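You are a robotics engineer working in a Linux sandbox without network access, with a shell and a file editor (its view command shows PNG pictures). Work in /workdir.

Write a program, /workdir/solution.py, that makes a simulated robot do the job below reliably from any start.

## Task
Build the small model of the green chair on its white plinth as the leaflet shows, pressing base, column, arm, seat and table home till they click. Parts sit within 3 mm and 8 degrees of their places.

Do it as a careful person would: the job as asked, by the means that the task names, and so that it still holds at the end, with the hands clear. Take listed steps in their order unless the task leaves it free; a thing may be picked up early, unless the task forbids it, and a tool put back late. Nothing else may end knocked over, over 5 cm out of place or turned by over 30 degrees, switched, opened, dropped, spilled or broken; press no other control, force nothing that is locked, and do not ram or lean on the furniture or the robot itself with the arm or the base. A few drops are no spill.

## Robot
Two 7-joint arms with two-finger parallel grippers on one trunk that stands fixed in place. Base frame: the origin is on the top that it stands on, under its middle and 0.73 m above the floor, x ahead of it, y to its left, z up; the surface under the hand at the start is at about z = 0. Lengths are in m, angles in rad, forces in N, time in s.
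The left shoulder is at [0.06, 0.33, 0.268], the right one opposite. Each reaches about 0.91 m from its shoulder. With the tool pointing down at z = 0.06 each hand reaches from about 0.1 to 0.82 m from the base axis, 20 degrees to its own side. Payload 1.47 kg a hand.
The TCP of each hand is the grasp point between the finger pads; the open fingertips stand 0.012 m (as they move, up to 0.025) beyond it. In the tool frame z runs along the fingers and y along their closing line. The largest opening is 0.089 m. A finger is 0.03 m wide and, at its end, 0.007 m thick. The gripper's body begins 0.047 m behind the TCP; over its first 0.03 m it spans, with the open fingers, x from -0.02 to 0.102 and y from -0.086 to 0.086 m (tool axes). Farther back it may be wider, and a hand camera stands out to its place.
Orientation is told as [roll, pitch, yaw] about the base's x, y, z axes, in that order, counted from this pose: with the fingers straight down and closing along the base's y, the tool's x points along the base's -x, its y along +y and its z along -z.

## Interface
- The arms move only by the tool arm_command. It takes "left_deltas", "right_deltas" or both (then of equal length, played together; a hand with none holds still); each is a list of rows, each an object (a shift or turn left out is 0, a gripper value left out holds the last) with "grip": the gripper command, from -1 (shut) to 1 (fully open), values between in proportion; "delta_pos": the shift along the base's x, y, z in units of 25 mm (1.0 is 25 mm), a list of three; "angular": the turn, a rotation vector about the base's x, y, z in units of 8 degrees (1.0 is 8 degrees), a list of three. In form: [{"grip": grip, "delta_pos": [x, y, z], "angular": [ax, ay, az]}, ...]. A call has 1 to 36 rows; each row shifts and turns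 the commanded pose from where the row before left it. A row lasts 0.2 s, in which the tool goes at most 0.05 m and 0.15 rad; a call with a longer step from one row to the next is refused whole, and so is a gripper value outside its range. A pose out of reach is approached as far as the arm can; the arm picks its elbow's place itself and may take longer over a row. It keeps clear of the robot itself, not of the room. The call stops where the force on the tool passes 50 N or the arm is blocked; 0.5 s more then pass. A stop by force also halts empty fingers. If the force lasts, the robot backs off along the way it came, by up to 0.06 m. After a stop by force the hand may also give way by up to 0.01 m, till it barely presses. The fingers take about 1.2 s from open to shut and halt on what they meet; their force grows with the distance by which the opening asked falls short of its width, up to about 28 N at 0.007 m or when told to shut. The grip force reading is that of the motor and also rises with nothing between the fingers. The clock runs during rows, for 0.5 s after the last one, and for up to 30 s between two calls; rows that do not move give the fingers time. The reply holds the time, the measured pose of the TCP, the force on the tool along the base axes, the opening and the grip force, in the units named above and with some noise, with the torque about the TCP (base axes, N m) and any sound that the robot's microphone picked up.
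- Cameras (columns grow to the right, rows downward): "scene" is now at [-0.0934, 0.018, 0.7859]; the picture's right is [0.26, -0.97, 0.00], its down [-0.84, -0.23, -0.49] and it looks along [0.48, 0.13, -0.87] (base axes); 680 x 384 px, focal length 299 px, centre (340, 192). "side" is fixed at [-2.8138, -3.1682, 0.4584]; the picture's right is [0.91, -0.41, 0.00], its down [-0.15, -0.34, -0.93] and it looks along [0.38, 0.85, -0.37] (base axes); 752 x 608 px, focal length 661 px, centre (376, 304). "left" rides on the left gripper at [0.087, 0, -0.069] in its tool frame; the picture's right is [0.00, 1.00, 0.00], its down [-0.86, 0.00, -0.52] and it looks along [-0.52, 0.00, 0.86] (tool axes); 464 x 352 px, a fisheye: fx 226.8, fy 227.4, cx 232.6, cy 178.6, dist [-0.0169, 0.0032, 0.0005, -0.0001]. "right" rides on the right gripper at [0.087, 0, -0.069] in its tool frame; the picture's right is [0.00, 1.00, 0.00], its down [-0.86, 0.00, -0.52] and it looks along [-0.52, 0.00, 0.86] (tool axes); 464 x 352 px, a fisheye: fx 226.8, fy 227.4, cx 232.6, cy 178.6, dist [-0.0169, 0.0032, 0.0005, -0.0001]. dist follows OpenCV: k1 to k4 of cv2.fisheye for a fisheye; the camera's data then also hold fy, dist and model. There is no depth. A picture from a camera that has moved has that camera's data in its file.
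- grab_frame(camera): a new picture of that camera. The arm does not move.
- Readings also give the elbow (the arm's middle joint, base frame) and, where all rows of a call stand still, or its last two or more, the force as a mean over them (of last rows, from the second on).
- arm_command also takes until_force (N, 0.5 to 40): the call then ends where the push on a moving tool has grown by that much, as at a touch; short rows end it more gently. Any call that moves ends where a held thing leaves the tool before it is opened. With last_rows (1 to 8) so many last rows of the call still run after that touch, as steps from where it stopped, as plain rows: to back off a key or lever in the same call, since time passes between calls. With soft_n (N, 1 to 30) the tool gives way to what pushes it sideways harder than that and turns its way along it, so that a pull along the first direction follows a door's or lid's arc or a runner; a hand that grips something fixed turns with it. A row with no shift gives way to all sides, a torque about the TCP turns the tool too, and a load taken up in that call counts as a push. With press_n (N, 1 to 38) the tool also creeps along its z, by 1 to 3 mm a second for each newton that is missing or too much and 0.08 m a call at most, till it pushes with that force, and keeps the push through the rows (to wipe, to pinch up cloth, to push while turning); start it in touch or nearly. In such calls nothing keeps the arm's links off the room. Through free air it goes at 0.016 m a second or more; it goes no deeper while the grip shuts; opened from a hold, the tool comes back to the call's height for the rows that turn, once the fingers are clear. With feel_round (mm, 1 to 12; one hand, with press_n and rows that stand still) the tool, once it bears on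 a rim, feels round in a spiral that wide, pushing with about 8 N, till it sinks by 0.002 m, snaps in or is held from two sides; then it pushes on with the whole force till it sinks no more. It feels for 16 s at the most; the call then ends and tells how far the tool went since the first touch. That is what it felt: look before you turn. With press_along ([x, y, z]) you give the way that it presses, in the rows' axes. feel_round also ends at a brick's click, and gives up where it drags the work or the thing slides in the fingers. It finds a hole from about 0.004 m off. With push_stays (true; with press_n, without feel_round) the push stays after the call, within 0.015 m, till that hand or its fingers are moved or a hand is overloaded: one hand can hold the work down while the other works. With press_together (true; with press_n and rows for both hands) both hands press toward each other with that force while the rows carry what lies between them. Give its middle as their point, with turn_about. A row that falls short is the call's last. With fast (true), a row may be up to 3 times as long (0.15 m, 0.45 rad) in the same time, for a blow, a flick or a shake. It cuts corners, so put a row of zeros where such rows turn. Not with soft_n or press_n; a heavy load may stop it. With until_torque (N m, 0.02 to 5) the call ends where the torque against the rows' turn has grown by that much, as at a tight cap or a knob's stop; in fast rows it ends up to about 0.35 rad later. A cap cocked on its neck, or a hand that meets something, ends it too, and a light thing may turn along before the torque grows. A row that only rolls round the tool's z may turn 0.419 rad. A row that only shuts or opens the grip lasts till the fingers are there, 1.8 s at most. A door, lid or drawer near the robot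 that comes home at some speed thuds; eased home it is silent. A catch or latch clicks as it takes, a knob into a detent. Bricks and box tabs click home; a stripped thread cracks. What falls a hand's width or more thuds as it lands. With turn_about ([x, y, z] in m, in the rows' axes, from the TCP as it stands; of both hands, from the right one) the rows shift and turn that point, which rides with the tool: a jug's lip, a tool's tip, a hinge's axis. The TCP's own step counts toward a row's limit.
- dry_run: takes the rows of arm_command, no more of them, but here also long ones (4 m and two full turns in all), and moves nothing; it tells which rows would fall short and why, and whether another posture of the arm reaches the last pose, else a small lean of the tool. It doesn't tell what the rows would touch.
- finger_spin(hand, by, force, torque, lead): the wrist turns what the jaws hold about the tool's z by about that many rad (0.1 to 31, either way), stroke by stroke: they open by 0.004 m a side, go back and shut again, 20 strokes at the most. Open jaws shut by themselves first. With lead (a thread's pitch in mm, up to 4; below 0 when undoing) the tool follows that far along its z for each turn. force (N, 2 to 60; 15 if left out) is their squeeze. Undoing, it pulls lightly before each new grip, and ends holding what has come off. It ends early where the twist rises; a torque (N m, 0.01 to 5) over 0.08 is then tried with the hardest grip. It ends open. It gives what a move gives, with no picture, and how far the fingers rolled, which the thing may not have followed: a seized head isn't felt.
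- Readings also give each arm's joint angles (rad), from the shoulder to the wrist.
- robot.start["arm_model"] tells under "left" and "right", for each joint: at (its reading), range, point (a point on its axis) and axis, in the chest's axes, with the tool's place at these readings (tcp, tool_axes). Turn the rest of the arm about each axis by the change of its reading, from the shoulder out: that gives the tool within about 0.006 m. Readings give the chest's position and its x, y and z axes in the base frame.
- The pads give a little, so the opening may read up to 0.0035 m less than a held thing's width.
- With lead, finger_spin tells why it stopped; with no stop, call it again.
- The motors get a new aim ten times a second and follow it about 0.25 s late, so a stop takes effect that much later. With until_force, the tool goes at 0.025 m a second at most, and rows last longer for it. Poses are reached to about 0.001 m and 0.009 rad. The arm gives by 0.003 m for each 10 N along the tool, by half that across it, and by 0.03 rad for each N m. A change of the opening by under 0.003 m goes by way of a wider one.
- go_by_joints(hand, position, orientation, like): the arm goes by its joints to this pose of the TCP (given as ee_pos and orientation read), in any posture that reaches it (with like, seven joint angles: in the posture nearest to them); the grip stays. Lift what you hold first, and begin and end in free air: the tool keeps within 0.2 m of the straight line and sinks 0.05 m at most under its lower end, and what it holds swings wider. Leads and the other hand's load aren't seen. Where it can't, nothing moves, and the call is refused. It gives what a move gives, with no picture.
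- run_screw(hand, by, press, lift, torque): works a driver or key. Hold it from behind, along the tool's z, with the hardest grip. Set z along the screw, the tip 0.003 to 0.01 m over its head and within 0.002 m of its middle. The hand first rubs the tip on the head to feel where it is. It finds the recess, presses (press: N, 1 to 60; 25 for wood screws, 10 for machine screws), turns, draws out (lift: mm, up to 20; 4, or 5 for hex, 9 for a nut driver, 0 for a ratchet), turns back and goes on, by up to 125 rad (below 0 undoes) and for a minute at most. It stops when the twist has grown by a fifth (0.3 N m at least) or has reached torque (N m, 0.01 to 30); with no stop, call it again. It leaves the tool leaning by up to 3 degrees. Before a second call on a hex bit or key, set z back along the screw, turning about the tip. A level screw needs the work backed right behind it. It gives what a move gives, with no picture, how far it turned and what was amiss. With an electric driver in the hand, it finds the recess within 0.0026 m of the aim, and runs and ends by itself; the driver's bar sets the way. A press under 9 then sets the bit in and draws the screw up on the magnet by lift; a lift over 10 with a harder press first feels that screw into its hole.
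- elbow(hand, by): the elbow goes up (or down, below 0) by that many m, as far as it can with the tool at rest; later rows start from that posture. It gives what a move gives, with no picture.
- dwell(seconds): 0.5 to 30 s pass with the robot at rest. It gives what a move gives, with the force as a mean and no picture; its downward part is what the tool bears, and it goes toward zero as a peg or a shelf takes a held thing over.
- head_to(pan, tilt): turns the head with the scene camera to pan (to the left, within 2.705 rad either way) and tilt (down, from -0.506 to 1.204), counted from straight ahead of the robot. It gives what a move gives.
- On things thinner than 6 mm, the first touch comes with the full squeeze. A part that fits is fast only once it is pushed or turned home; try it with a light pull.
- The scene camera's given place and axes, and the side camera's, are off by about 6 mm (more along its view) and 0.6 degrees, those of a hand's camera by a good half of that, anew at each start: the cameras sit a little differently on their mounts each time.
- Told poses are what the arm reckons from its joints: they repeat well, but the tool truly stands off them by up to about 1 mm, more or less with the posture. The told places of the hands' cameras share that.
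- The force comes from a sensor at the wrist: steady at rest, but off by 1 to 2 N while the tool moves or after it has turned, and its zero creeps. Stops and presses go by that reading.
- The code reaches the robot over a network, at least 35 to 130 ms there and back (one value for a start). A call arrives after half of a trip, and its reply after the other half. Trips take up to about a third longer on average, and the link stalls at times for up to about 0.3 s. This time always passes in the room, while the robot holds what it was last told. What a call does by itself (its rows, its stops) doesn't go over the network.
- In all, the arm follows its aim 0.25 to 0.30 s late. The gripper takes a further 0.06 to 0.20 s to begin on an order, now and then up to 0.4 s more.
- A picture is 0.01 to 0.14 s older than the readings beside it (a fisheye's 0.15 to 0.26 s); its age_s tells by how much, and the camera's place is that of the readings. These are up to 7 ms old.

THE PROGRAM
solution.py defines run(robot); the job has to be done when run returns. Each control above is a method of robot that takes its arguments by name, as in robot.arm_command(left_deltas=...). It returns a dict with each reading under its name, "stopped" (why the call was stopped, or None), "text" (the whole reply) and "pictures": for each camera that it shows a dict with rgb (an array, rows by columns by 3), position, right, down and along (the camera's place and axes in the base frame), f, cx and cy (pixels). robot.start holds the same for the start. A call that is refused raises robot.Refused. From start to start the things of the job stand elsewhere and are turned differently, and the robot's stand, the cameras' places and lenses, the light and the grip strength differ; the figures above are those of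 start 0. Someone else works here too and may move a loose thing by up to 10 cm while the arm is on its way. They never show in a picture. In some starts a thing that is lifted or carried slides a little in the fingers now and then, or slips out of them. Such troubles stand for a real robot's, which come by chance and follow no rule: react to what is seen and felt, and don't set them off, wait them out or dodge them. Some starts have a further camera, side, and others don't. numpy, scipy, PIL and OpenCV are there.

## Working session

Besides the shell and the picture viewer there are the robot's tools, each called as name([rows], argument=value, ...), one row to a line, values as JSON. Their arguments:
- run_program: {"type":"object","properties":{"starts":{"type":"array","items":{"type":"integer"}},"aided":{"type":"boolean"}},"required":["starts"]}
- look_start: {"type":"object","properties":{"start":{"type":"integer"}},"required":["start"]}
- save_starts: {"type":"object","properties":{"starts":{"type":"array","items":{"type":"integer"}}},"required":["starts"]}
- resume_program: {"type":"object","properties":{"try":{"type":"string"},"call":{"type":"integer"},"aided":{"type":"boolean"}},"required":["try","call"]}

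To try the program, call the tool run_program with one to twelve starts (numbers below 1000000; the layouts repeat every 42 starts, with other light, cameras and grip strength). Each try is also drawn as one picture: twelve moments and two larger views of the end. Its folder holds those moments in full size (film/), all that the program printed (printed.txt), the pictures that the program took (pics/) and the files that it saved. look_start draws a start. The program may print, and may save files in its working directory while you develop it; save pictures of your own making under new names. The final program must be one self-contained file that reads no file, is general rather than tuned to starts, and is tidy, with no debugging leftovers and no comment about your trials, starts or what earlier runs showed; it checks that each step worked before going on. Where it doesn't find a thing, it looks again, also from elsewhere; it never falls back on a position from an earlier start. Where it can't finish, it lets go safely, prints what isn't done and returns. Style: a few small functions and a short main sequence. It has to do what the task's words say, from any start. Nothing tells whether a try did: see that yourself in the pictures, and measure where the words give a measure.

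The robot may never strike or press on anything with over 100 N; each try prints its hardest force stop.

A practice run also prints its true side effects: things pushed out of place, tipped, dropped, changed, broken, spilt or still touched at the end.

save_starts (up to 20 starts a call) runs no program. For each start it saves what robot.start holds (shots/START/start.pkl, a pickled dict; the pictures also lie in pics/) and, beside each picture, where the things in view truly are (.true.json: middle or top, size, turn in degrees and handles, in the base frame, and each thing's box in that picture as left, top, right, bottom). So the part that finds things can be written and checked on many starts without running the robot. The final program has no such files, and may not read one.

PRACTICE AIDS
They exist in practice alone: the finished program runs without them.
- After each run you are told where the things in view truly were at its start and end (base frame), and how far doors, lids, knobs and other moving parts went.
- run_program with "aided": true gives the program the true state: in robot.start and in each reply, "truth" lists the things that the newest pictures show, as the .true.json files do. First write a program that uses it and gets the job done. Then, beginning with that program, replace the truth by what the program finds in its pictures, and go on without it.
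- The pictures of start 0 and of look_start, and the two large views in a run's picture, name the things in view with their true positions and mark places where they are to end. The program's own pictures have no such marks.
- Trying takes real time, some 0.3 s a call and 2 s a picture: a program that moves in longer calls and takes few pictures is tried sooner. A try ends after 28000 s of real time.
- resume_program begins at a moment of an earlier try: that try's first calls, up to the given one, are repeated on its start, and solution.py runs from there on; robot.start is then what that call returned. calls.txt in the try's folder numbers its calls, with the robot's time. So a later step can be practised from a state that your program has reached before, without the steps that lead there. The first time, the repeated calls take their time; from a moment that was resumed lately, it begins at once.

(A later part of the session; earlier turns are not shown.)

```bash
cd /workdir && cat src/c_view.py
```

```text
# ---------------------------------------------------------------- pictures

CAMERA = tool_pose((0.0866, 0, -0.069), (-0.5175, 0, 0.8557), (-0.8557, 0, -0.5175))
PIXEL = 1 / 227


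def looking(eye, target, roll=0.0):
    """The tool's pose that shows a target to its camera, a little to the side away from the fingers."""
    return tool_pose(eye, target - eye, Z) @ turn(Z * roll) @ turn(X * -0.12) @ inv(CAMERA)


def ramp(values, zero, one):
    return np.clip((values - zero) / (one - zero), 0, 1)


def tones(rgb):
    """How well colours (white balanced, the bench's brightness being 1) match each named tone."""
    light = np.log(rgb + 0.06)
    red, blue, light = light[..., 0] - light[..., 1], light[..., 2] - light[..., 1], light[..., 1]
    warmth = red - blue
    match = {"green": ramp(-blue - 1.9 * np.maximum(red, -0.05), 0.15, 0.45),
             "red": ramp(red - 0.5 * abs(blue), 0.15, 0.4), "blue": ramp(warmth + np.maximum(red, 0) * 3, -0.08, -0.28)}
    rest = 1 - np.maximum.reduce(list(match.values()))
    match["dark"] = rest * ramp(light + 3 * np.maximum(warmth, 0.05), 0.75, -0.15)
    match["white"] = rest * ramp(warmth, 0.26, 0.12) * ramp(light, -0.3, 0.2)
    match["wood"] = (rest - match["dark"]) * ramp(warmth, 0.14, 0.28)
    match["grey"] = rest - match["wood"]
    match["oak"] = rest * ramp(warmth + 0.1 * light, 0.32, 0.52)
    return match


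def sample(image, pixels):
    flat = np.resize(pixels.astype(np.float32), (pixels.size // 2000 + 1, 1000, 2))
    values = cv2.remap(image, flat, None, cv2.INTER_LINEAR).reshape((-1,) + image.shape[2:])
    return values[:pixels.size // 2].reshape(pixels.shape[:-1] + image.shape[2:])


class Camera:
    """How a hand's camera sits on its mount, and its colour cast. The open, dark grey pads give a first measure."""

    def __init__(self, picture):
        self.mount, self.white = np.eye(4), np.full(3, np.median(picture["rgb"]), np.float32)
        view = View(picture, self)
        view.told = CAMERA
        pad = box((-15.4, 13.5), (44.9, 53), (-26, 11.5))
        pads = Thing("pads", Shape([pad, pad * [1, -1, 1]]), "dark")
        error = fit(pads, np.eye(4), [view], reaches=(16, 12, 7, 4, 2, 2), doubt=(0.01, 1e-5))
        self.mount = inv(CAMERA) @ inv(error) @ CAMERA
        faces = box(np.arange(-8, 8), (-45, 45), np.arange(-18, 4)) * MM
        self.white = sample(picture["rgb"], view.project(faces)).mean(0) * [2.3, 2.35, 2.3]

    def balanced(self, rgb):
        """A picture without colour cast, in which the bench's brightness is 1."""
        rgb = cv2.GaussianBlur((rgb / self.white).astype(np.float32), (0, 0), 0.6)
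        wood = (abs(rgb[..., 0] / (rgb[..., 2] + 0.01) - 1.7) < 0.4) & (rgb[..., 1] > 0.2)
        return rgb / np.percentile(rgb[wood, 1], 60) if wood.mean() > 0.05 else rgb


class View:
    """A picture of a hand's fisheye camera. `clear` marks where the robot itself is not in the way."""

    def __init__(self, picture, camera):
        self.camera, self.told = camera, tool_pose(picture["position"], picture["along"], picture["down"])
        self.focal, self.centre = np.array([picture["f"], picture["fy"]]), np.array([picture["cx"], picture["cy"]])
        self.bend = [*picture["dist"][::-1], 1]
        self.grey, self.rgb = cv2.cvtColor(picture["rgb"], cv2.COLOR_RGB2GRAY), camera.balanced(picture["rgb"])
        self.clear = cv2.circle(np.zeros(self.grey.shape, np.float32), self.centre.astype(int), 226, 1, -1)

    @property
    def pose(self):
        return self.told @ self.camera.mount

    @property
    def eye(self):
        return self.pose[:3, 3]

    def project(self, points):
        local = apply(inv(self.pose), points)
        radius = np.hypot(local[..., 0], local[..., 1]) + 1e-12
        angle = np.arctan2(radius, local[..., 2])
        scale = angle * np.polyval(self.bend, np.minimum(angle, 1.5) ** 2) / radius
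        return local[..., :2] * scale[..., None] * self.focal + self.centre

    def shows(self, points):
        return sample(self.clear, self.project(np.atleast_2d(points))).mean()

    def rays(self, pixels):
        """Directions in the camera's own frame."""
        flat = (pixels - self.centre) / self.focal
        angle = norm(flat)
        for _ in range(4):
            angle = norm(flat) / np.polyval(self.bend, angle ** 2)
        return np.concatenate([unit(flat) * np.sin(angle)[..., None], np.cos(angle)[..., None]], -1)

    def pixel_rays(self):
        """Directions in the base frame through every other pixel."""
        return self.rays(np.mgrid[:self.grey.shape[1]:2, :self.grey.shape[0]:2].T + 0.5) @ self.pose[:3, :3].T

    def mask_robot(self, grippers, spheres):
        rays, centres = self.pixel_rays(), spheres[:, :3] - self.eye
        hit = (rays @ centres.T > np.sqrt(np.maximum(dot(centres, centres) - spheres[:, 3] ** 2, 0))).any(-1)
        for shape, pose in grippers:
            hit |= np.isfinite(shape.depth(self.eye, rays.reshape(-1, 3), pose)).reshape(hit.shape)
        self.clear *= 1 - cv2.dilate(cv2.resize(hit.astype(np.uint8), self.grey.shape[::-1]), np.ones((5, 5)), borderValue=1)


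def matched_corners(views):
    """Rows of (view, other view) and the two rays of each feature that is seen in both."""
    sift, found, pairs, rays = cv2.SIFT_create(contrastThreshold=0.015, enable_precise_upscale=True), [], [], []
    for view in views:
        keys, codes = sift.detectAndCompute(view.grey, cv2.erode(view.clear.astype(np.uint8), np.ones((9, 9))))
        found.append((view.rays(np.array([key.pt for key in keys])), np.sqrt(codes / codes.sum(1, keepdims=True))))
    for (i, (rays1, codes1)), (j, (rays2, codes2)) in itertools.combinations(enumerate(found), 2):
        unlike = np.sqrt(np.maximum(1 - codes1 @ codes2.T, 0))
        best, (first, second) = unlike.argmin(1), np.sort(unlike)[:, :2].T
        sure = (first < 0.75 * second) & (unlike.argmin(0)[best] == np.arange(len(best)))
        if norm(views[i].eye - views[j].eye) > 0.02:
            pairs += [(i, j)] * sure.sum()
            rays += zip(rays1[sure], rays2[best[sure]])
    return np.array(pairs), np.array(rays)


def calibrate(camera, views):
    """Find how a camera sits on its mount: rays to one feature from two places have to meet."""
    views = [view for view in views if view.camera is camera]
    told, (pairs, rays) = np.array([view.told for view in views]), matched_corners(views)

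    def misses(error):
        poses = (told @ shift(error[:3] * MM) @ turn(error[3:] * PIXEL))[pairs]
        a, b = (poses[..., :3, :3] @ rays[..., None])[..., 0].transpose(1, 0, 2)
        base = poses[:, 0, :3, 3] - poses[:, 1, :3, 3]
        miss = dot(np.cross(base, a), b) / np.hypot(norm(np.cross(base, a)), norm(np.cross(base, b)))
        return np.r_[miss / PIXEL, error * 0.03]

    error = np.zeros(6)
    for scale in (3, 1, 0.3):
        error = least_squares(misses, error, loss="cauchy", f_scale=scale).x
    camera.mount = shift(error[:3] * MM) @ turn(error[3:] * PIXEL)


# ---------------------------------------------------------------- fitting outlines

def outline_errors(thing, pose, view, reach, others):
    """Points of a thing's outline, their outward directions, how far out the picture's edge lies, and how clearly."""
    points, out = thing.shape.outline(apply(inv(pose), view.eye[None])[0], PIXEL)
    points, out = apply(pose, points), out @ pose[:3, :3].T
    pixels, ranges = view.project(points), norm(points - view.eye)
    across = view.project(points + out * PIXEL * ranges[:, None]) - pixels
    shown = sample(view.clear, pixels[:, None] + across[:, None] * [[-1.5], [1.5]]).min(1, initial=1) > 0.99
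    for other in others:
        shown &= other.shape.depth(view.eye, unit(points - view.eye), other.pose) > ranges - 0.004
    steps = np.arange(-reach - 2, reach + 2.1, 0.5)
    colours = sample(view.rgb, pixels[shown, None] + across[shown, None] * steps[:, None])
    tone, inner = tones(colours)[thing.tone], np.arange(3, len(steps) - 3)
    contrast = norm(colours[:, inner + 1] - colours[:, inner - 1])
    fall = np.maximum(tone[:, inner - 3] - tone[:, inner + 3], 0)
    strength = np.minimum(contrast / (norm(colours[:, inner]) + 0.3) * 8, 1.5) * (fall + 0.15 * tone[:, inner - 3])
    before, peak, after = contrast[:, :-2], contrast[:, 1:-1], contrast[:, 2:]
    strength = strength[:, 1:-1] * (peak >= before) * (peak > after)
    offset = steps[4:-4] + 0.25 * (after - before) / np.maximum(2 * peak - before - after, 1e-6)
    best = np.arange(len(tone)), (strength / (1 + (steps[4:-4] / reach) ** 2)).argmax(1)
    return points[shown], out[shown], np.clip(offset[best], -reach, reach), ramp(strength[best], 0.03, 0.35)


def fit(thing, pose, views, others=(), reaches=(7, 5, 3, 2, 2), doubt=(0.02, 0.5)):
    """Move a pose till the outline lies on the edges in the pictures. `doubt` (m, rad) is how far it may be off."""
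    moved = np.zeros(6)
    for reach in reaches:
        middle, stiffness = thing.middle(pose), np.diag(np.repeat(doubt, 6 // len(doubt)) ** -2.0)
        pull = -stiffness @ moved
        for view in views:
            points, out, errors, clarity = outline_errors(thing, pose, view, reach, others)
            rates = np.c_[out, np.cross(points - middle, out)] / (PIXEL * norm(points - view.eye))[:, None]
            weights = clarity / (1 + (errors / (0.4 * reach)) ** 2)
            stiffness, pull = stiffness + rates.T * weights @ rates, pull + rates.T * weights @ errors
        step = np.linalg.solve(stiffness, pull)
        pose, moved = shift(middle + step[:3]) @ turn(step[3:]) @ shift(-middle) @ pose, moved + step
    return pose


def agreement(thing, pose, views, others=()):
    """The share of the outline that lies on edges in the pictures."""
    found = [outline_errors(thing, pose, view, 2, others)[2:] for view in views]
    errors, clarity = np.concatenate(found, axis=1)
    return (clarity * ramp(abs(errors), 2, 0.7)).sum() / (len(errors) + 5)
```

```bash
cd /workdir && cat src/d_arm.py src/g_robot.py
```

```text
# ---------------------------------------------------------------- arm kinematics

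# Spheres (x, y, z, radius in mm from the shoulder) round each link of the left arm at zero joint angles.
LINK_SPHERES = [
    [(0, 0, -280, 64), (0, 0, -210, 50), (0, 0, -160, 50), (0, 0, -110, 50), (0, 0, -55, 52), (0, 0, 0, 62)],
    [(0, -50, 0, 52), (0, -85, 0, 52), (0, -90, 55, 48), (0, -80, 110, 52), (0, -40, 115, 52), (0, 0, 125, 58),
     (0, 0, 175, 48)],
    [(0, 0, 220, 50), (20, 0, 260, 52), (52, 0, 293, 54), (52, 40, 293, 46)],
    [(52, 82, 293, 48), (15, 85, 335, 44), (-22, 80, 375, 48), (-25, 40, 380, 46), (-25, 0, 385, 52),
     (-25, 0, 440, 45)],
    [(-25, 0, 490, 44), (-25, 0, 535, 44), (-25, 30, 585, 40), (-25, 42, 635, 44)],
    [(-25, -10, 635, 43), (-25, -50, 635, 45), (-65, -35, 635, 45), (-101, 0, 630, 52), (-101, 0, 680, 43),
     (-101, 0, 720, 43)]]
MAST = np.array([(-0.01, 0, z, 0.06 if z < 0.13 else 0.04) for z in np.arange(0, 0.75, 0.04)] + [(-0.06, 0, 0.78, 0.11)])
LEVERS = np.array([0.5, 0.5, 0.4, 0.5, 0.3, 0.3, 0.12])
ARM_GAP, TRAVEL_GAP = 0.018, 0.015


class Arm:
    """Kinematics of one 7-joint arm: spherical shoulder, offset elbow and offset wrist."""

    def __init__(self, model, chest):
        self.axes = unit(np.array(model["axis"]))
        self.points = np.array(model["point"]) + chest
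        self.tool = shift(model["tcp"] + chest)
        self.tool[:3, :3] = np.array(model["tool_axes"]).T
        self.limits = np.array(model["range"])
        links = self.links(-np.array(model["at"]))
        self.points = np.array([apply(link, p[None])[0] for link, p in zip(links, self.points)])
        self.axes = np.round([link[:3, :3] @ axis for link, axis in zip(links, self.axes)])
        self.tool = links[6] @ self.tool
        self.tool[:3, :3] = np.round(self.tool[:3, :3])
        self.link = np.repeat(range(6), [len(spheres) for spheres in LINK_SPHERES])
        self.body = np.concatenate(LINK_SPHERES) * MM * [1, np.sign(self.points[0, 1]), 1, 1]
        self.body[:, :3] += self.points[0]

    def links(self, joints):
        """Displacement of each link from the zero posture, shape (..., 7, 4, 4)."""
        joints = np.asarray(joints)
        links = np.zeros(joints.shape + (4, 4))
        turns = Rotation.from_rotvec((joints[..., None] * self.axes).reshape(-1, 3)).as_matrix()
        links[..., :3, :3] = turns.reshape(joints.shape + (3, 3))
        links[..., :3, 3] = self.points - (links[..., :3, :3] @ self.points[..., None])[..., 0]
        links[..., 3, 3] = 1
        for k in range(1, 7):
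            links[..., k, :, :] = links[..., k - 1, :, :] @ links[..., k, :, :]
        return links

    def pose(self, joints):
        return self.links(joints)[..., 6, :, :] @ self.tool

    def spheres(self, joints):
        centres = apply(self.links(joints)[..., self.link, :, :], self.body[:, None, :3])[..., 0, :]
        return np.concatenate([centres, self.body[:, 3:] + 0 * centres[..., :1]], -1)

    def postures(self, pose, margin=0.12):
        """Elbow-up postures that reach a pose, one for each sampled angle of the last joint."""
        shoulder, elbow, wrist, flange = self.points[[0, 3, 5, 6]]
        upper, lower = elbow - shoulder, wrist - elbow
        sign = self.axes.sum(1)
        q7 = np.linspace(*self.limits[6], 701)
        last = pose @ inv(self.tool)
        r6 = last[:3, :3] @ Rotation.from_rotvec(-q7[:, None] * self.axes[6]).as_matrix()
        reach = apply(last, flange[None]) + r6 @ (wrist - flange) - shoulder
        bend = (dot(reach, reach) - upper @ upper - lower @ lower) / (2 * norm(upper) * norm(lower))
        q4 = np.arccos(np.clip(bend, -1, 1)) + np.arctan2(upper[0], upper[2]) - np.arctan2(lower[0], lower[2])
        r4 = Rotation.from_rotvec(q4[:, None] * Y).as_matrix()
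        line, aim = unit(upper + r4 @ lower), unit(reach)
        across, axis6 = np.cross(line, Y), r6[:, :, 1]
        side = axis6 - aim * dot(aim, axis6)[:, None]
        cos = -dot(r4[:, :, 2], line) * dot(aim, axis6) / (dot(r4[:, :, 2], across) * norm(side) + 1e-12)
        up = np.cross(aim, unit(side))
        swivel = cos[:, None] * unit(side) + (np.sqrt(np.clip(1 - cos ** 2, 0, 1)) * np.sign(up[:, 2]))[:, None] * up
        swivel = unit(swivel)
        r3 = np.stack([aim, np.cross(swivel, aim), swivel], 2) @ np.stack([line, 0 * line + Y, across], 1)
        rest = np.swapaxes(r3 @ r4, 1, 2) @ r6
        q5, q6 = np.arctan2(-rest[:, 0, 1], rest[:, 1, 1]), np.arctan2(-rest[:, 2, 0], rest[:, 2, 2])
        found = []
        for s in (1, -1):
            q1, q3 = np.arctan2(s * r3[:, 1, 2], s * r3[:, 0, 2]), np.arctan2(s * r3[:, 2, 1], -s * r3[:, 2, 0])
            q2 = s * np.arccos(np.clip(r3[:, 2, 2], -1, 1))
            joints = np.column_stack([q1, q2, q3, q4, q5, q6, q7 * sign[6]]) * sign
            inside = ((joints > self.limits[:, 0] + margin) & (joints < self.limits[:, 1] - margin)).all(1)
            found.append(joints[inside & (abs(bend) < 1) & (abs(cos) < 1) & (abs(q3) < 1.9) & (joints[:, 5] > 0.15)])
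        found = np.concatenate(found)
        return found[np.unique(np.cumsum(norm(np.diff(found, axis=0, prepend=0))) // 0.12, True)[1]]


# ---------------------------------------------------------------- keeping clear

class Surroundings:
    """What one arm has to keep clear of: walls (planes), things (points) and robot parts (spheres)."""

    def __init__(self, arm, walls, points, spheres):
        self.arm, self.walls, self.spheres = arm, walls, spheres
        self.tree = cKDTree(np.r_[points, [[0, 0, -9]]], balanced_tree=False)

    def wall_gap(self, points):
        return (points @ self.walls[:, :3].T + self.walls[:, 3]).min(-1)

    def sphere_gap(self, points):
        return (norm(points[..., None, :] - self.spheres[:, :3]) - self.spheres[:, 3]).min(-1)

    def arm_gap(self, joints):
        """Least clearance of the moving links in each posture."""
        spheres = self.arm.spheres(joints)
        centres, radii = spheres[..., self.arm.link > 0, :3], spheres[..., self.arm.link > 0, 3]
        gap = np.minimum(self.wall_gap(centres), self.tree.query(centres, distance_upper_bound=0.1)[0])
        gap = (np.minimum(np.minimum(gap, centres[..., 2]), self.sphere_gap(centres) - 0.01) - radii).min(-1)
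        wrist, base = spheres[..., self.arm.link > 4, None, :], spheres[..., None, self.arm.link < 2, :]
        own = norm(wrist[..., :3] - base[..., :3]) - wrist[..., 3] - base[..., 3]
        return np.minimum(gap, own.min((-1, -2)))

    def hand_gap(self, pose, opening, joints=None):
        """Least clearance of the gripper; walls and the robot itself count as nearer than they are."""
        shape, local = gripper(opening), inv(pose)
        corners = apply(pose, shape.corners)
        spheres = self.spheres
        if joints is not None:
            spheres = np.r_[spheres, self.arm.spheres(joints)[self.arm.link < 5]]
        gap = min(self.wall_gap(corners).min() - 0.005, corners[:, 2].min(),
                  (shape.distance(apply(local, spheres[:, :3])) - spheres[:, 3]).min() - 0.015)
        near = self.tree.data[self.tree.data[:, 2] > corners[:, 2].min() - 0.03]
        near = near[((near > corners.min(0) - 0.03) & (near < corners.max(0) + 0.03)).all(1)]
        return min(gap, shape.distance(apply(local, near)).min()) if len(near) and gap > 0 else gap

    def load_gap(self, points):
        gap = np.minimum(self.tree.query(points, distance_upper_bound=0.04)[0], points[:, 2])
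        return min(gap.min(), self.wall_gap(points).min(), self.sphere_gap(points).min())

    def postures(self, pose, opening, near):
        """Clear postures for a pose, the most comfortable first."""
        joints = self.arm.postures(pose)
        if len(joints):
            gap, links = self.arm_gap(joints), self.arm.links(joints)
            to_limit = np.minimum(joints - self.arm.limits[:, 0], self.arm.limits[:, 1] - joints)
            cost = (2 * links[:, 2, 2, 1] ** 2 + 0.1 * joints[:, 2] ** 2 + 0.1 * joints[:, 4] ** 2
                    + 0.05 * norm(joints - near) ** 2 + 600 * np.maximum(0.06 - gap, 0) ** 2
                    + 3 * (np.maximum(0.4 - to_limit, 0) ** 2).sum(1))
            order = [k for k in np.argsort(cost) if gap[k] > ARM_GAP]
            yield from (joints[k] for k in order[:24:3] if self.hand_gap(pose, opening, joints[k]) > 0)

    def like(self, pose, opening, joints):
        """The clear posture for a pose that is much like a given one, if there is one."""
        found = sorted(self.arm.postures(pose, 0.05), key=lambda q: norm(q - joints))[:4]
        yield from itertools.islice((q for q in found if norm(q - joints) < 0.8 and self.arm_gap(q) > 0.7 * ARM_GAP
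                                     and self.hand_gap(pose, opening, q) > 0), 1)

    def slack(self, joints, opening, load):
        """Clearances of arm, hand and load, each as a share of what travelling needs."""
        pose = self.arm.pose(joints)
        gaps = [self.arm_gap(joints) / ARM_GAP, self.hand_gap(pose, opening, joints) / TRAVEL_GAP,
                self.load_gap(apply(pose, load)) / TRAVEL_GAP if len(load) else 1]
        return np.minimum(gaps, 1)

    def routes(self, start, goal, opening, load):
        """Lists of postures that lead from start to goal through free air, the simplest first."""
        needed = {tuple(q): self.slack(q, opening, load) - 0.1 for q in (start, goal)}

        @functools.cache
        def free(a, b):
            need = np.minimum(needed.get(a, 0.9), needed.get(b, 0.9))
            steps = np.linspace(a, b, int(norm(np.subtract(a, b) * LEVERS) / 0.012) + 3)
            return ((self.arm_gap(steps) / ARM_GAP >= np.ravel(need)[0]).all() and
                    all((self.slack(q, opening, load) >= need).all() for q in RANDOM.permutation(steps)))

        for attempt in range(120):
            route = [start] + self.detour(start, goal, opening, attempt) + [goal]
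            if all(free(tuple(a), tuple(b)) for a, b in zip(route, route[1:])):
                yield route[1:]

    def detour(self, start, goal, opening, attempt):
        """Postures in between: none at first, then raised ends, then ever more varied ones."""
        if attempt == 0:
            return []
        if attempt > 8 and attempt % 2:
            return [np.clip(start + (goal - start) * RANDOM.uniform(0, 1, 7) + RANDOM.normal(0, 0.25, 7),
                            *(self.arm.limits + [0.15, -0.15]).T)]
        poses, vias = self.arm.pose(np.array([start, goal])), []
        top = poses[:, 2, 3].max() + (0.04 * (attempt - 1) if attempt < 6 else RANDOM.uniform(0, 0.2))
        for joints, pose in zip((start, goal), poses):
            step = Z * (top - pose[2, 3]) + (attempt >= 6) * RANDOM.normal(0, 0.05, 3) * (X + Y)
            if norm(step) > 0.01:
                vias += itertools.islice(self.postures(shift(step) @ pose, opening, joints), 1)
        return vias




# ---------------------------------------------------------------- the robot

class Rig:
    """The robot, with its newest readings and with what it knows of the room."""

    def __init__(self, robot):
        self.robot, self.reading, self.clicks = robot, robot.start, 0
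        chest = np.array(robot.start["chest position"])
        self.arms = {hand: Arm(robot.start["arm_model"][hand], chest) for hand in HANDS}
        self.cameras = {hand: Camera(robot.start["pictures"][hand]) for hand in HANDS}
        self.aim = {hand: self.pose(hand) for hand in HANDS}
        self.things, self.loads, self.walls = [], {}, None

    def call(self, control, **arguments):
        self.reading = getattr(self.robot, control)(**arguments)
        self.clicks += "snap" in str(self.reading.get("heard"))
        for hand, (thing, grasp) in self.loads.items():
            thing.pose = self.pose(hand) @ inv(grasp)
        return self.reading["stopped"]

    def pose(self, hand):
        pose = shift(self.reading[hand + "_ee_pos"])
        pose[:3, :3] = Rotation.from_euler("xyz", self.reading[hand + "_orientation"]).as_matrix() * [-1, 1, -1]
        return pose

    def joints(self, hand):
        return np.array(self.reading[hand + "_joint angles"])

    def opening(self, hand):
        return self.reading[hand + "_grip_width"]

    def force(self, hand):
        return np.array(self.reading[hand + "_contact_force"])

    def others(self, *without):
        return [thing for thing in self.things if thing not in without and thing.pose is not None]

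    def surroundings(self, hand, without=(), alone=False):
        """What is in a hand's way; `alone` leaves out the other arm, which can make room."""
        other = OTHER[hand]
        points = [thing.points() for thing in self.others(*without, *self.loads.get(hand, [])[:1])]
        if not alone:
            points.append(apply(self.pose(other), gripper(self.opening(other)).points))
        spheres = MAST if alone else np.r_[MAST, self.arms[other].spheres(self.joints(other))]
        return Surroundings(self.arms[hand], self.walls, np.concatenate([np.zeros((0, 3))] + points), spheres)

    def load_points(self, hand):
        if hand not in self.loads:
            return np.zeros((0, 3))
        thing, grasp = self.loads[hand]
        return apply(inv(grasp), thinned(thing.shape.points, 8 * MM))

    def travel(self, hand, pose, like=None):
        """Go to a pose through free air, by the joints; tells whether there was a way."""
        room, opening = self.surroundings(hand), self.opening(hand)
        goals = room.postures(pose, opening, self.joints(hand)) if like is None else room.like(pose, opening, like)
        for goal in itertools.islice(goals, 2):
            for _ in range(3):
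                route = next(room.routes(self.joints(hand), goal, opening, self.load_points(hand)), None)
                if route is None:
                    break
                if all(self.swing(hand, joints) for joints in route):
                    return True
                room.spheres = room.spheres + [0, 0, 0, 0.01]
        return False

    def swing(self, hand, goal):
        """One straight stretch in joint space, halved where the tool would bow out too far."""
        path = self.arms[hand].pose(np.linspace(self.joints(hand), goal, 9))
        places = path[:, :3, 3]
        bow = norm(places - np.linspace(places[0], places[-1], 9)).max()
        if bow > 0.12 or places[:, 2].min() < places[[0, -1], 2].min() - 0.03:
            return self.swing(hand, (self.joints(hand) + goal) / 2) and self.swing(hand, goal)
        orientation = Rotation.from_matrix(path[-1, :3, :3] * [-1, 1, -1]).as_euler("xyz")
        try:
            stopped = self.call("go_by_joints", hand=hand, position=places[-1].tolist(),
                                orientation=orientation.tolist(), like=goal.tolist())
        except self.robot.Refused as refusal:
            log("refused", hand, refusal, self.joints(hand), goal)
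            return False
        self.aim[hand] = self.pose(hand) if stopped else path[-1]
        return not stopped

    def slide(self, hand, pose, step=0.015, **limits):
        """Go to a pose in a straight line; tells whether something stopped the hand."""
        way, swing = (pose - self.aim[hand])[:3, 3], rotvec(pose @ inv(self.aim[hand]))
        count = int(np.clip(np.ceil(max(norm(way) / step, norm(swing) / 0.1)), 1, 36))
        row = {"delta_pos": (way / count / 0.025).tolist(), "angular": (swing / count / (8 * DEG)).tolist()}
        stopped = self.call("arm_command", **{hand + "_deltas": [row] * count}, **limits)
        self.aim[hand] = self.pose(hand) if stopped else pose
        return stopped

    def nudge(self, hand, way, step=0.015, **limits):
        return self.slide(hand, shift(way) @ self.aim[hand], step, **limits)

    def grip(self, hand, opening):
        self.call("arm_command", **{hand + "_deltas": [{"grip": float(np.clip(opening / WIDE * 2 - 1, -1, 1))}]})
        return self.opening(hand)

    def view(self, hand, picture):
        view, other = View(picture, self.cameras[hand]), OTHER[hand]
        own = self.arms[hand].spheres(self.joints(hand))[self.arms[hand].link < 5]
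        view.mask_robot([(gripper(self.opening(h)), self.pose(h)) for h in HANDS],
                        np.r_[MAST, own, self.arms[other].spheres(self.joints(other))])
        return view

    def picture(self, hand):
        self.call("dwell", seconds=0.5)
        return self.view(hand, self.robot.grab_frame(camera=hand)["pictures"][hand])

    def park(self, hand):
        """Hold the hand high in front of its shoulder, its camera looking down."""
        pose = pointing_down(self.arms[hand].points[0] + (0.36, -0.03, 0.26), np.pi, 20 * DEG)
        return norm(self.pose(hand) - pose).max() < 0.02 or self.travel(hand, pose)
```

```bash
cd /workdir && cat src/e_parts.py src/f_find.py
```

```text
# ---------------------------------------------------------------- the kit (mm, each part as it stands when built in)

CUPS = [(80 * np.cos(k * 72 * DEG), 80 * np.sin(k * 72 * DEG)) for k in range(5)]
SWING = np.array([-0.8, 0.6, 0])
# Rows across the seat's shell, front edge first: x, z, half width, and how far its sides bend away in x and z.
SEAT_ROWS = np.array([
    (-69.6, 9.4, 47.7, 1.2, 2.2), (-64.4, 13.2, 55.5, 0.5, 1.5), (-56.2, 15.4, 60.1, -0.2, 1.8),
    (-29.5, 14, 59.9, -3.6, 5.1), (6.1, 11.2, 59.2, -6.3, 8.3), (34.8, 12.1, 57.9, -9, 9.9),
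    (50.2, 17.5, 56.4, -12.3, 9.3), (60.3, 31.4, 52.6, -14.9, 8.5), (63.5, 50.3, 53.8, -14.3, 6.4),
    (69.1, 77.1, 55.3, -10.6, 3.2), (74.3, 106.3, 53.5, -6, 0.3), (76.8, 114.2, 51.7, -5.5, 0.1),
    (80, 119.3, 46, -4.9, -0.3)])


def seat_point(row, side):
    x, z, width, dx, dz = (np.interp(row, range(len(SEAT_ROWS)), column) for column in SEAT_ROWS.T)
    return np.array([x + side ** 2 * dx, side * width, z + side ** 2 * dz])


def seat_normal(row, side):
    return unit(np.cross(seat_point(row + 0.5, side) - seat_point(row - 0.5, side),
                         seat_point(row, side + 0.1) - seat_point(row, side - 0.1)))


def seat_shape():
    patches = [[seat_point(r, s) + seat_normal(r, s) * skin
                for r in (row, row + 1) for s in (side, side + 1 / 3) for skin in (-1.3, 1.3)]
               for row in range(len(SEAT_ROWS) - 1) for side in np.arange(-3, 3) / 3]
    return Shape(patches, [box((-7.5, 7.5), (-7.5, 7.5), (0, 8)), box((-28, 32), (-24, 24), (7, 9))], 4)


def star_shape():
    leg = np.r_[box([9], (-3.5, 3.5), (19, 33.4)), box([80], (-3.5, 3.5), (2, 8.6))]
    legs = [apply(turn(Z * k * 72 * DEG), leg) for k in range(5)]
    return Shape([post(11.4, 13, 44), post(7, 0, 13)] + legs + [post(5.7, 0, 10.3, cup) for cup in CUPS])


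def arm_shape():
    path = [SWING * out + Z * up for out, up in [(8, 4.2), (90, 4.2), (97.1, 7.1), (100, 14.2), (100, 68)]]
    return Shape([box((-8, 8), (-8, 8), (0, 8)), post(5.8, 67.5, 81, SWING * 100)]
                 + [rod(a, b, 3.3) for a, b in zip(path, path[1:])], [post(3, 81, 89, SWING * 100)])


def table_shape():
    plate = np.concatenate([post(5, 1.5, 8, (x, y)) for x in (-32, 58.5) for y in (-63.5, 63.5)])
    return Shape([plate, post(13, -8, 8, (-50.4, 48.6)), box((47, 60), (47, 60), (-7, 3))])


def plinth_shape():
    fittings = [post(12, 16, 20.5, cup) for cup in CUPS] + [post(3, 16, 40), box((-106, -94), (-35, 35), (16, 23.5))]
    return Shape([box((-112, 100), (-109, 109), (0, 16))], fittings, 4)


def holder_shapes():
    board = Shape([box((-142, 142), (-100, 100), (0, 12))],
                  [box((38, 100), (-32, 9), (12, 25)), *[box((-47, -27), y, (12, 26)) for y in ((59, 61), (79, 81))], post(4, 12, 28, (-42, -72))], 4)
    rails = [box((-28, 49), (y - 4, y + 4), (12, 28)) for y in (-15, -100)]
    slots = [box((x - 1, x + 1), (48, 116), (12, 20)) for x in (-52, -40, -4, 8)]
    return [board, Shape([box((-62, 62), (-127, 127), (0, 12))], rails + slots, 4),
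            Shape([box((-22, 22), (-110, 110), (0, 12))], [], 4)]


class Thing:
    """Something on the bench, with the tone that tells it from the rest. Its pose is None till it is found."""

    def __init__(self, name, shape, tone, pose=None):
        self.name, self.shape, self.tone, self.pose = name, shape, tone, pose

    def points(self):
        return apply(self.pose, self.shape.points)

    def distance(self, points):
        return self.shape.distance(apply(inv(self.pose), points))

    def middle(self, pose=None):
        return apply(self.pose if pose is None else pose, self.shape.middle[None])[0]


class Part(Thing):
    """A loose part of the model."""

    def guesses(self, count):
        """Upright or on any face of its hull, turned any way."""
        hull = ConvexHull(self.shape.corners)
        sides = np.diff(hull.points[hull.simplices], axis=1)
        areas = norm(np.cross(sides[:, 0], sides[:, 1]))
        down = hull.equations[RANDOM.choice(len(areas), count, p=areas / areas.sum()), :3]
        tilts = unit(np.cross(down + 1e-6 * X, -Z)) * np.arccos(-down[:, 2:]) * (RANDOM.random((count, 1)) < 0.6)
        return Rotation.from_rotvec(RANDOM.uniform(-np.pi, np.pi, (count, 1)) * Z) * Rotation.from_rotvec(tilts)


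def kit():
    castor = Shape([lathe([(5.9, 0), (7.7, 3), (8.2, 7), (7.3, 12), (5.6, 15)])], [post(2.2, 15, 21.7)], 1.5)
    return [Part("seat", seat_shape(), "green"), Part("table", table_shape(), "dark"), Part("star base", star_shape(), "dark"),
            Part("sign", Shape([box((-1.8, 1.8), (-30, 30), (0, 30))]), "red"),
            Part("tablet", Shape([box((-2, 2), (-26.5, 26.5), (0, 35))]), "grey"),
            Part("bottle", Shape([lathe([(8.1, 0), (9.1, 1.5), (9.1, 26.7), (4.1, 36.8)])], [post(3.8, 36.8, 45)]), "blue"),
            Part("swing arm", arm_shape(), "dark"),
            Part("column", Shape([post(6, 0, 46)], [post(4, 46, 60), post(7, 60, 63), box((-3.5, 3.5), (-3.5, 3.5), (63, 79))]), "dark"),
            *[Part("castor", castor, "dark") for _ in CUPS]]


def fixtures():
    leaflet = Shape([[(x, y, 2 * x) for x in (0, 25) for y in (-210, 210)] + [(25, 0, 0)]],
                    [[(x, y, z) for x, z in [(0, 0), (135, 266), (195, 0)] for y in (-210, 210)]], 10)
    return [Thing("leaflet", leaflet, "white"),
            *[Thing(name, shape, "oak") for name, shape in zip(("parts board", "table rest", "strip"), holder_shapes())]]


# ---------------------------------------------------------------- finding things in pictures

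CELL = 4 * MM


def lattice(low, high, cell):
    return np.stack(np.meshgrid(*[np.arange(a, b + cell / 2, cell) for a, b in zip(low, high)], indexing="ij"), -1)


def cover(view, things):
    """Mask of the pixels that show these things."""
    mask = np.zeros(view.grey.shape, np.uint8)
    for thing in things:
        for hull in thing.shape.hulls:
            corners = apply(thing.pose, hull.points)
            corners = corners if len(corners) > 8 else np.linspace(corners, corners[:, None], 5).reshape(-1, 3)
            if (apply(inv(view.pose), corners)[:, 2] > 0).all():
                cv2.fillConvexPoly(mask, cv2.convexHull(view.project(corners).round().astype(np.int32)), 1)
    return cv2.dilate(mask, np.ones((3, 3)))


def bench_mask(view, walls):
    """Mask of the pixels that look down between the walls."""
    rays = view.pixel_rays()
    ends = view.eye + rays * view.eye[2] / np.maximum(-rays[..., 2:], 0.01)
    return cv2.resize(((ends @ walls[:, :3].T + walls[:, 3]).min(-1) > 0).astype(np.float32), view.grey.shape[::-1])


def seen(views, images, masks, points):
    """For each point, the mean of the images over the views that show it, the near ones counting most."""
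    total = np.zeros(points.shape[:-1] + (3,))
    for view, image, mask in zip(views, images, masks):
        weight = 1 / dot(points - view.eye, points - view.eye)[..., None]
        total[..., :2] += weight * sample(np.dstack([image * mask, mask]).astype(np.float32), view.project(points))
        total[..., 2:] += weight
    return total[..., 0] / np.maximum(total[..., 1], 0.35 * total[..., 2])


def find_walls(views):
    """Planes along the far and the left edge of the bench's wooden top."""
    cells = lattice((0.1, -0.7, 0), (1.1, 1.2, 0), 5 * MM)[:, :, 0]
    wood = seen(views, [tones(view.rgb)["wood"] for view in views], [view.clear for view in views], cells) > 0.5
    patches = ndimage.label(ndimage.binary_opening(wood, np.ones((7, 7))))[0]
    large = (patches > 0) & (np.bincount(patches.ravel())[patches] > 600)
    far, left = cells[large.sum(1) > 15, 0, 0].max(), cells[0, large.sum(0) > 25, 1].max()
    return np.array([[-1, 0, 0, far - 0.005], [0, -1, 0, left - 0.005]])


def find_clutter(views, low, high, known):
    """Tall things that are no part of the kit: no view shows the bench or a known thing through them."""
    points = lattice((*low[:2], 0.06), (*high[:2], 0.3), 8 * MM)
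    images = [(1 - tones(view.rgb)["wood"]) * (1 - cover(view, known)) for view in views]
    solid = np.ones(points.shape[:3], bool)
    for level in range(points.shape[2]):
        below = solid[..., level].copy()
        solid[below, level:] = seen(views, images, [view.clear for view in views], points[below, level])[:, None] > 0.85
    patches, count = ndimage.label(solid[..., 0], np.ones((3, 3)))
    for patch in range(1, count + 1):
        cloud = points[solid & (patches == patch)[..., None]]
        if cloud[:, 2].max() > 0.1:
            corners = (np.r_[cloud, cloud * (X + Y)][:, None] / MM + box((-9, 9), (-9, 9), [9])).reshape(-1, 3)
            yield Thing("clutter", Shape([corners[ConvexHull(corners).vertices]], spacing=8), None, np.eye(4))


def find_fixture(thing, views, low, high, others):
    """The pose of something that lies flat on the bench, facing the robot: its tone inside, another round it."""
    cells, reach = lattice((*low[:2], 0.0119), (*high[:2], 0.0119), 2 * MM)[:, :, 0], 0.24
    votes = [np.where(cover(view, others), -1, 2 * match[thing.tone] - match["wood"] - match["white"])
             for view in views for match in [tones(view.rgb)]]
    votes, best = seen(views, votes, [view.clear for view in views], cells), []
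    offsets = lattice((-reach, -reach, 0.0119), (reach, reach, 0.0119), 2 * MM)[:, :, 0]
    gap = Shape([thing.shape.hulls[0].points / MM]).distance(offsets)
    inside, ring = (gap < 0) * (1 + 5 * (gap > -0.015)), (gap < 0.018) & (thing.shape.distance(offsets) > 0.003)
    for yaw in range(-20, 21):
        kernel = ndimage.rotate(inside / inside.sum() - ring / ring.sum(), yaw, reshape=False, order=1)
        scores = cv2.filter2D(votes, -1, kernel, borderType=cv2.BORDER_REPLICATE)
        best.append((scores.max(), scores.argmax(), yaw))
    score, cell, yaw = max(best)
    return shift(cells.reshape(-1, 3)[cell] * (X + Y)) @ turn(Z * yaw * DEG), score


@functools.cache
def probes(shape, count=60):
    """Points on a shape, and points just beside it."""
    faces = np.concatenate([surface_points(hull, shape.spacing) for hull in shape.hulls[:shape.coloured]])
    eyes = shape.middle + unit(RANDOM.normal(size=(12, 3)))
    beside = np.concatenate([point + out * 7 * MM for point, out in (shape.outline(eye, MM) for eye in eyes)])
    return np.r_[RANDOM.choice(thinned(faces, shape.spacing), count), RANDOM.choice(beside, count)]


def apart(shape, pose, other):
    """How far two poses of a shape differ, turns that map it onto itself not counting."""
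    return shape.distance(apply(inv(pose) @ other, shape.corners)).max()


def blobs(volume, radius):
    """The cells round which most of a volume's weight lies within about a radius."""
    weight = [ndimage.gaussian_filter(np.maximum(volume, 0), share * radius / CELL, truncate=2.5, mode="nearest")
              for share in (0.4, 1)]
    weight = weight[0] - 0.8 * weight[1]
    peaks = np.argwhere((weight == ndimage.maximum_filter(weight, 5)) & (weight > 0.15 * weight.max()))
    return peaks[np.argsort(-weight[tuple(peaks.T)])[:6]]


def likely_poses(part, volume, cell, place):
    """Climb from many random poses round a cell to a few, with scores, in which a part fills the blob there."""
    size, local = part.shape.radius, probes(part.shape)
    pivot, first = local[:len(local) // 2].mean(0), np.maximum(cell - int(2 * size / CELL) - 4, 0)
    volume = volume[tuple(map(slice, first, cell + int(2 * size / CELL) + 5))]
    count = int(80 + 3000 * size)
    turns, places = part.guesses(count).as_matrix(), RANDOM.normal(0, 0.1 * size, (count, 3))
    for blur in (0.15, 0.06, 0):
        blurred = ndimage.gaussian_filter(volume, blur * size / CELL)
        for _ in range(8):
            tries = max(3, count // len(places))
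            steps = RANDOM.normal(0, MM + 0.6 * blur * size, (len(places), tries, 6)) * (np.arange(tries) > 0)[:, None]
            swings = Rotation.from_rotvec(steps[..., 3:].reshape(-1, 3) / (size + 0.01)).as_matrix()
            turns, places = swings.reshape(-1, tries, 3, 3) @ turns[:, None], places[:, None] + steps[..., :3]
            cells = (turns @ (local - pivot).T + places[..., None]) / CELL + (cell - first)[:, None]
            on, beside = np.split(ndimage.map_coordinates(blurred, np.moveaxis(cells, 2, 0), order=1, mode="nearest"), 2, -1)
            scores = on.mean(-1) - np.maximum(beside, 0).mean(-1) * (1 - 6 * blur)
            keep = np.argsort(-scores.max(1))[:max(16, int(0.85 * len(places)))]
            turns, places, scores = (values[keep, scores.argmax(1)[keep]] for values in (turns, places, scores))
    found = []
    for score, attitude, offset in zip(scores, turns, places):
        pose = shift(place + offset) @ turn(rotvec(attitude)) @ shift(-pivot)
        if len(found) < 4 and all(apart(part.shape, pose, other) > 0.12 * size + MM for _, other in found):
            found.append((score, pose))
    return found


def credit(thing, pose, views, others):
    """How believable a pose is: its outline is seen, and the thing neither hovers nor sinks into anything."""
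    points = apply(pose, thing.shape.corners)
    gap = min([points[:, 2].min()] + [other.distance(points).min() for other in others])
    return agreement(thing, pose, views, others) - 0.3 * ramp(abs(gap), 2 * MM, 8 * MM)


class Search:
    """Looks for parts within a box, from what a set of views shows there besides the known things."""

    def __init__(self, views, low, high, known, walls):
        self.views, self.points, self.known = views, lattice(low, high, CELL), list(known)
        hiding = [thing for thing in known if thing.shape.middle[2] > 0.03 or isinstance(thing, Part)]
        self.masks = [view.clear * bench_mask(view, walls) * (1 - cover(view, hiding)) for view in views]
        self.taken, self.volumes = self.points[..., 2] < -MM, {}
        for thing in known:
            self.exclude(thing, -MM)

    def exclude(self, thing, margin):
        corners = apply(thing.pose, thing.shape.corners)
        near = ((self.points > corners.min(0) - margin) & (self.points < corners.max(0) + margin)).all(-1)
        self.taken[near] |= thing.distance(self.points[near]) < margin

    def volume(self, tone):
        """How well each cell matches a tone. Only cells that look promising at a glance are worked out."""
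        if tone not in self.volumes:
            images = [tones(view.rgb)[tone].astype(np.float32) for view in self.views]
            spread = [cv2.dilate(image, np.ones((9, 9))) for image in images]
            glance = seen(self.views, spread, self.masks, self.points[::3, ::3, ::3]) > 0.45
            promising = glance[np.ix_(*[np.minimum(np.arange(1, n + 1), n - 1) // 3 for n in self.taken.shape])]
            self.volumes[tone], promising = np.zeros(self.taken.shape, np.float32), promising & ~self.taken
            self.volumes[tone][promising] = seen(self.views, images, self.masks, self.points[promising]) ** 3
        return np.where(self.taken, -0.5, self.volumes[tone])

    def find(self, part):
        """The pose in which the views show a part, and how believable it is."""
        volume, found = self.volume(part.tone), []
        girth = int(0.9 * sum(hull.area for hull in part.shape.hulls) ** 0.5 / CELL)
        volume -= ndimage.grey_opening(np.where(self.taken, 1, volume), (girth, girth, 1), mode="nearest") * ~self.taken
        guesses = [guess for cell in blobs(volume, part.shape.radius)
                   for guess in likely_poses(part, volume, cell, self.points[tuple(cell)])]
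        for score, guess in sorted(guesses, key=lambda entry: -entry[0])[:8]:
            middle = part.middle(guess)
            views = sorted(self.views, key=lambda view: norm(middle - view.eye) / (view.shows(middle) + 0.1))[:6]
            pose = fit(part, guess, views, self.known, np.geomspace(3 + 150 * part.shape.radius, 2, 5).round())
            found.append((credit(part, pose, views, self.known) + score, pose, score))
        log(part.name, *[x for f in sorted(found, key=lambda f: -f[0])[:3] for x in (f[0] - f[2], f[2], part.middle(f[1]))])
        sure, pose, _ = max(found, key=lambda entry: entry[0], default=(0, None, 0))
        return pose, sure
```

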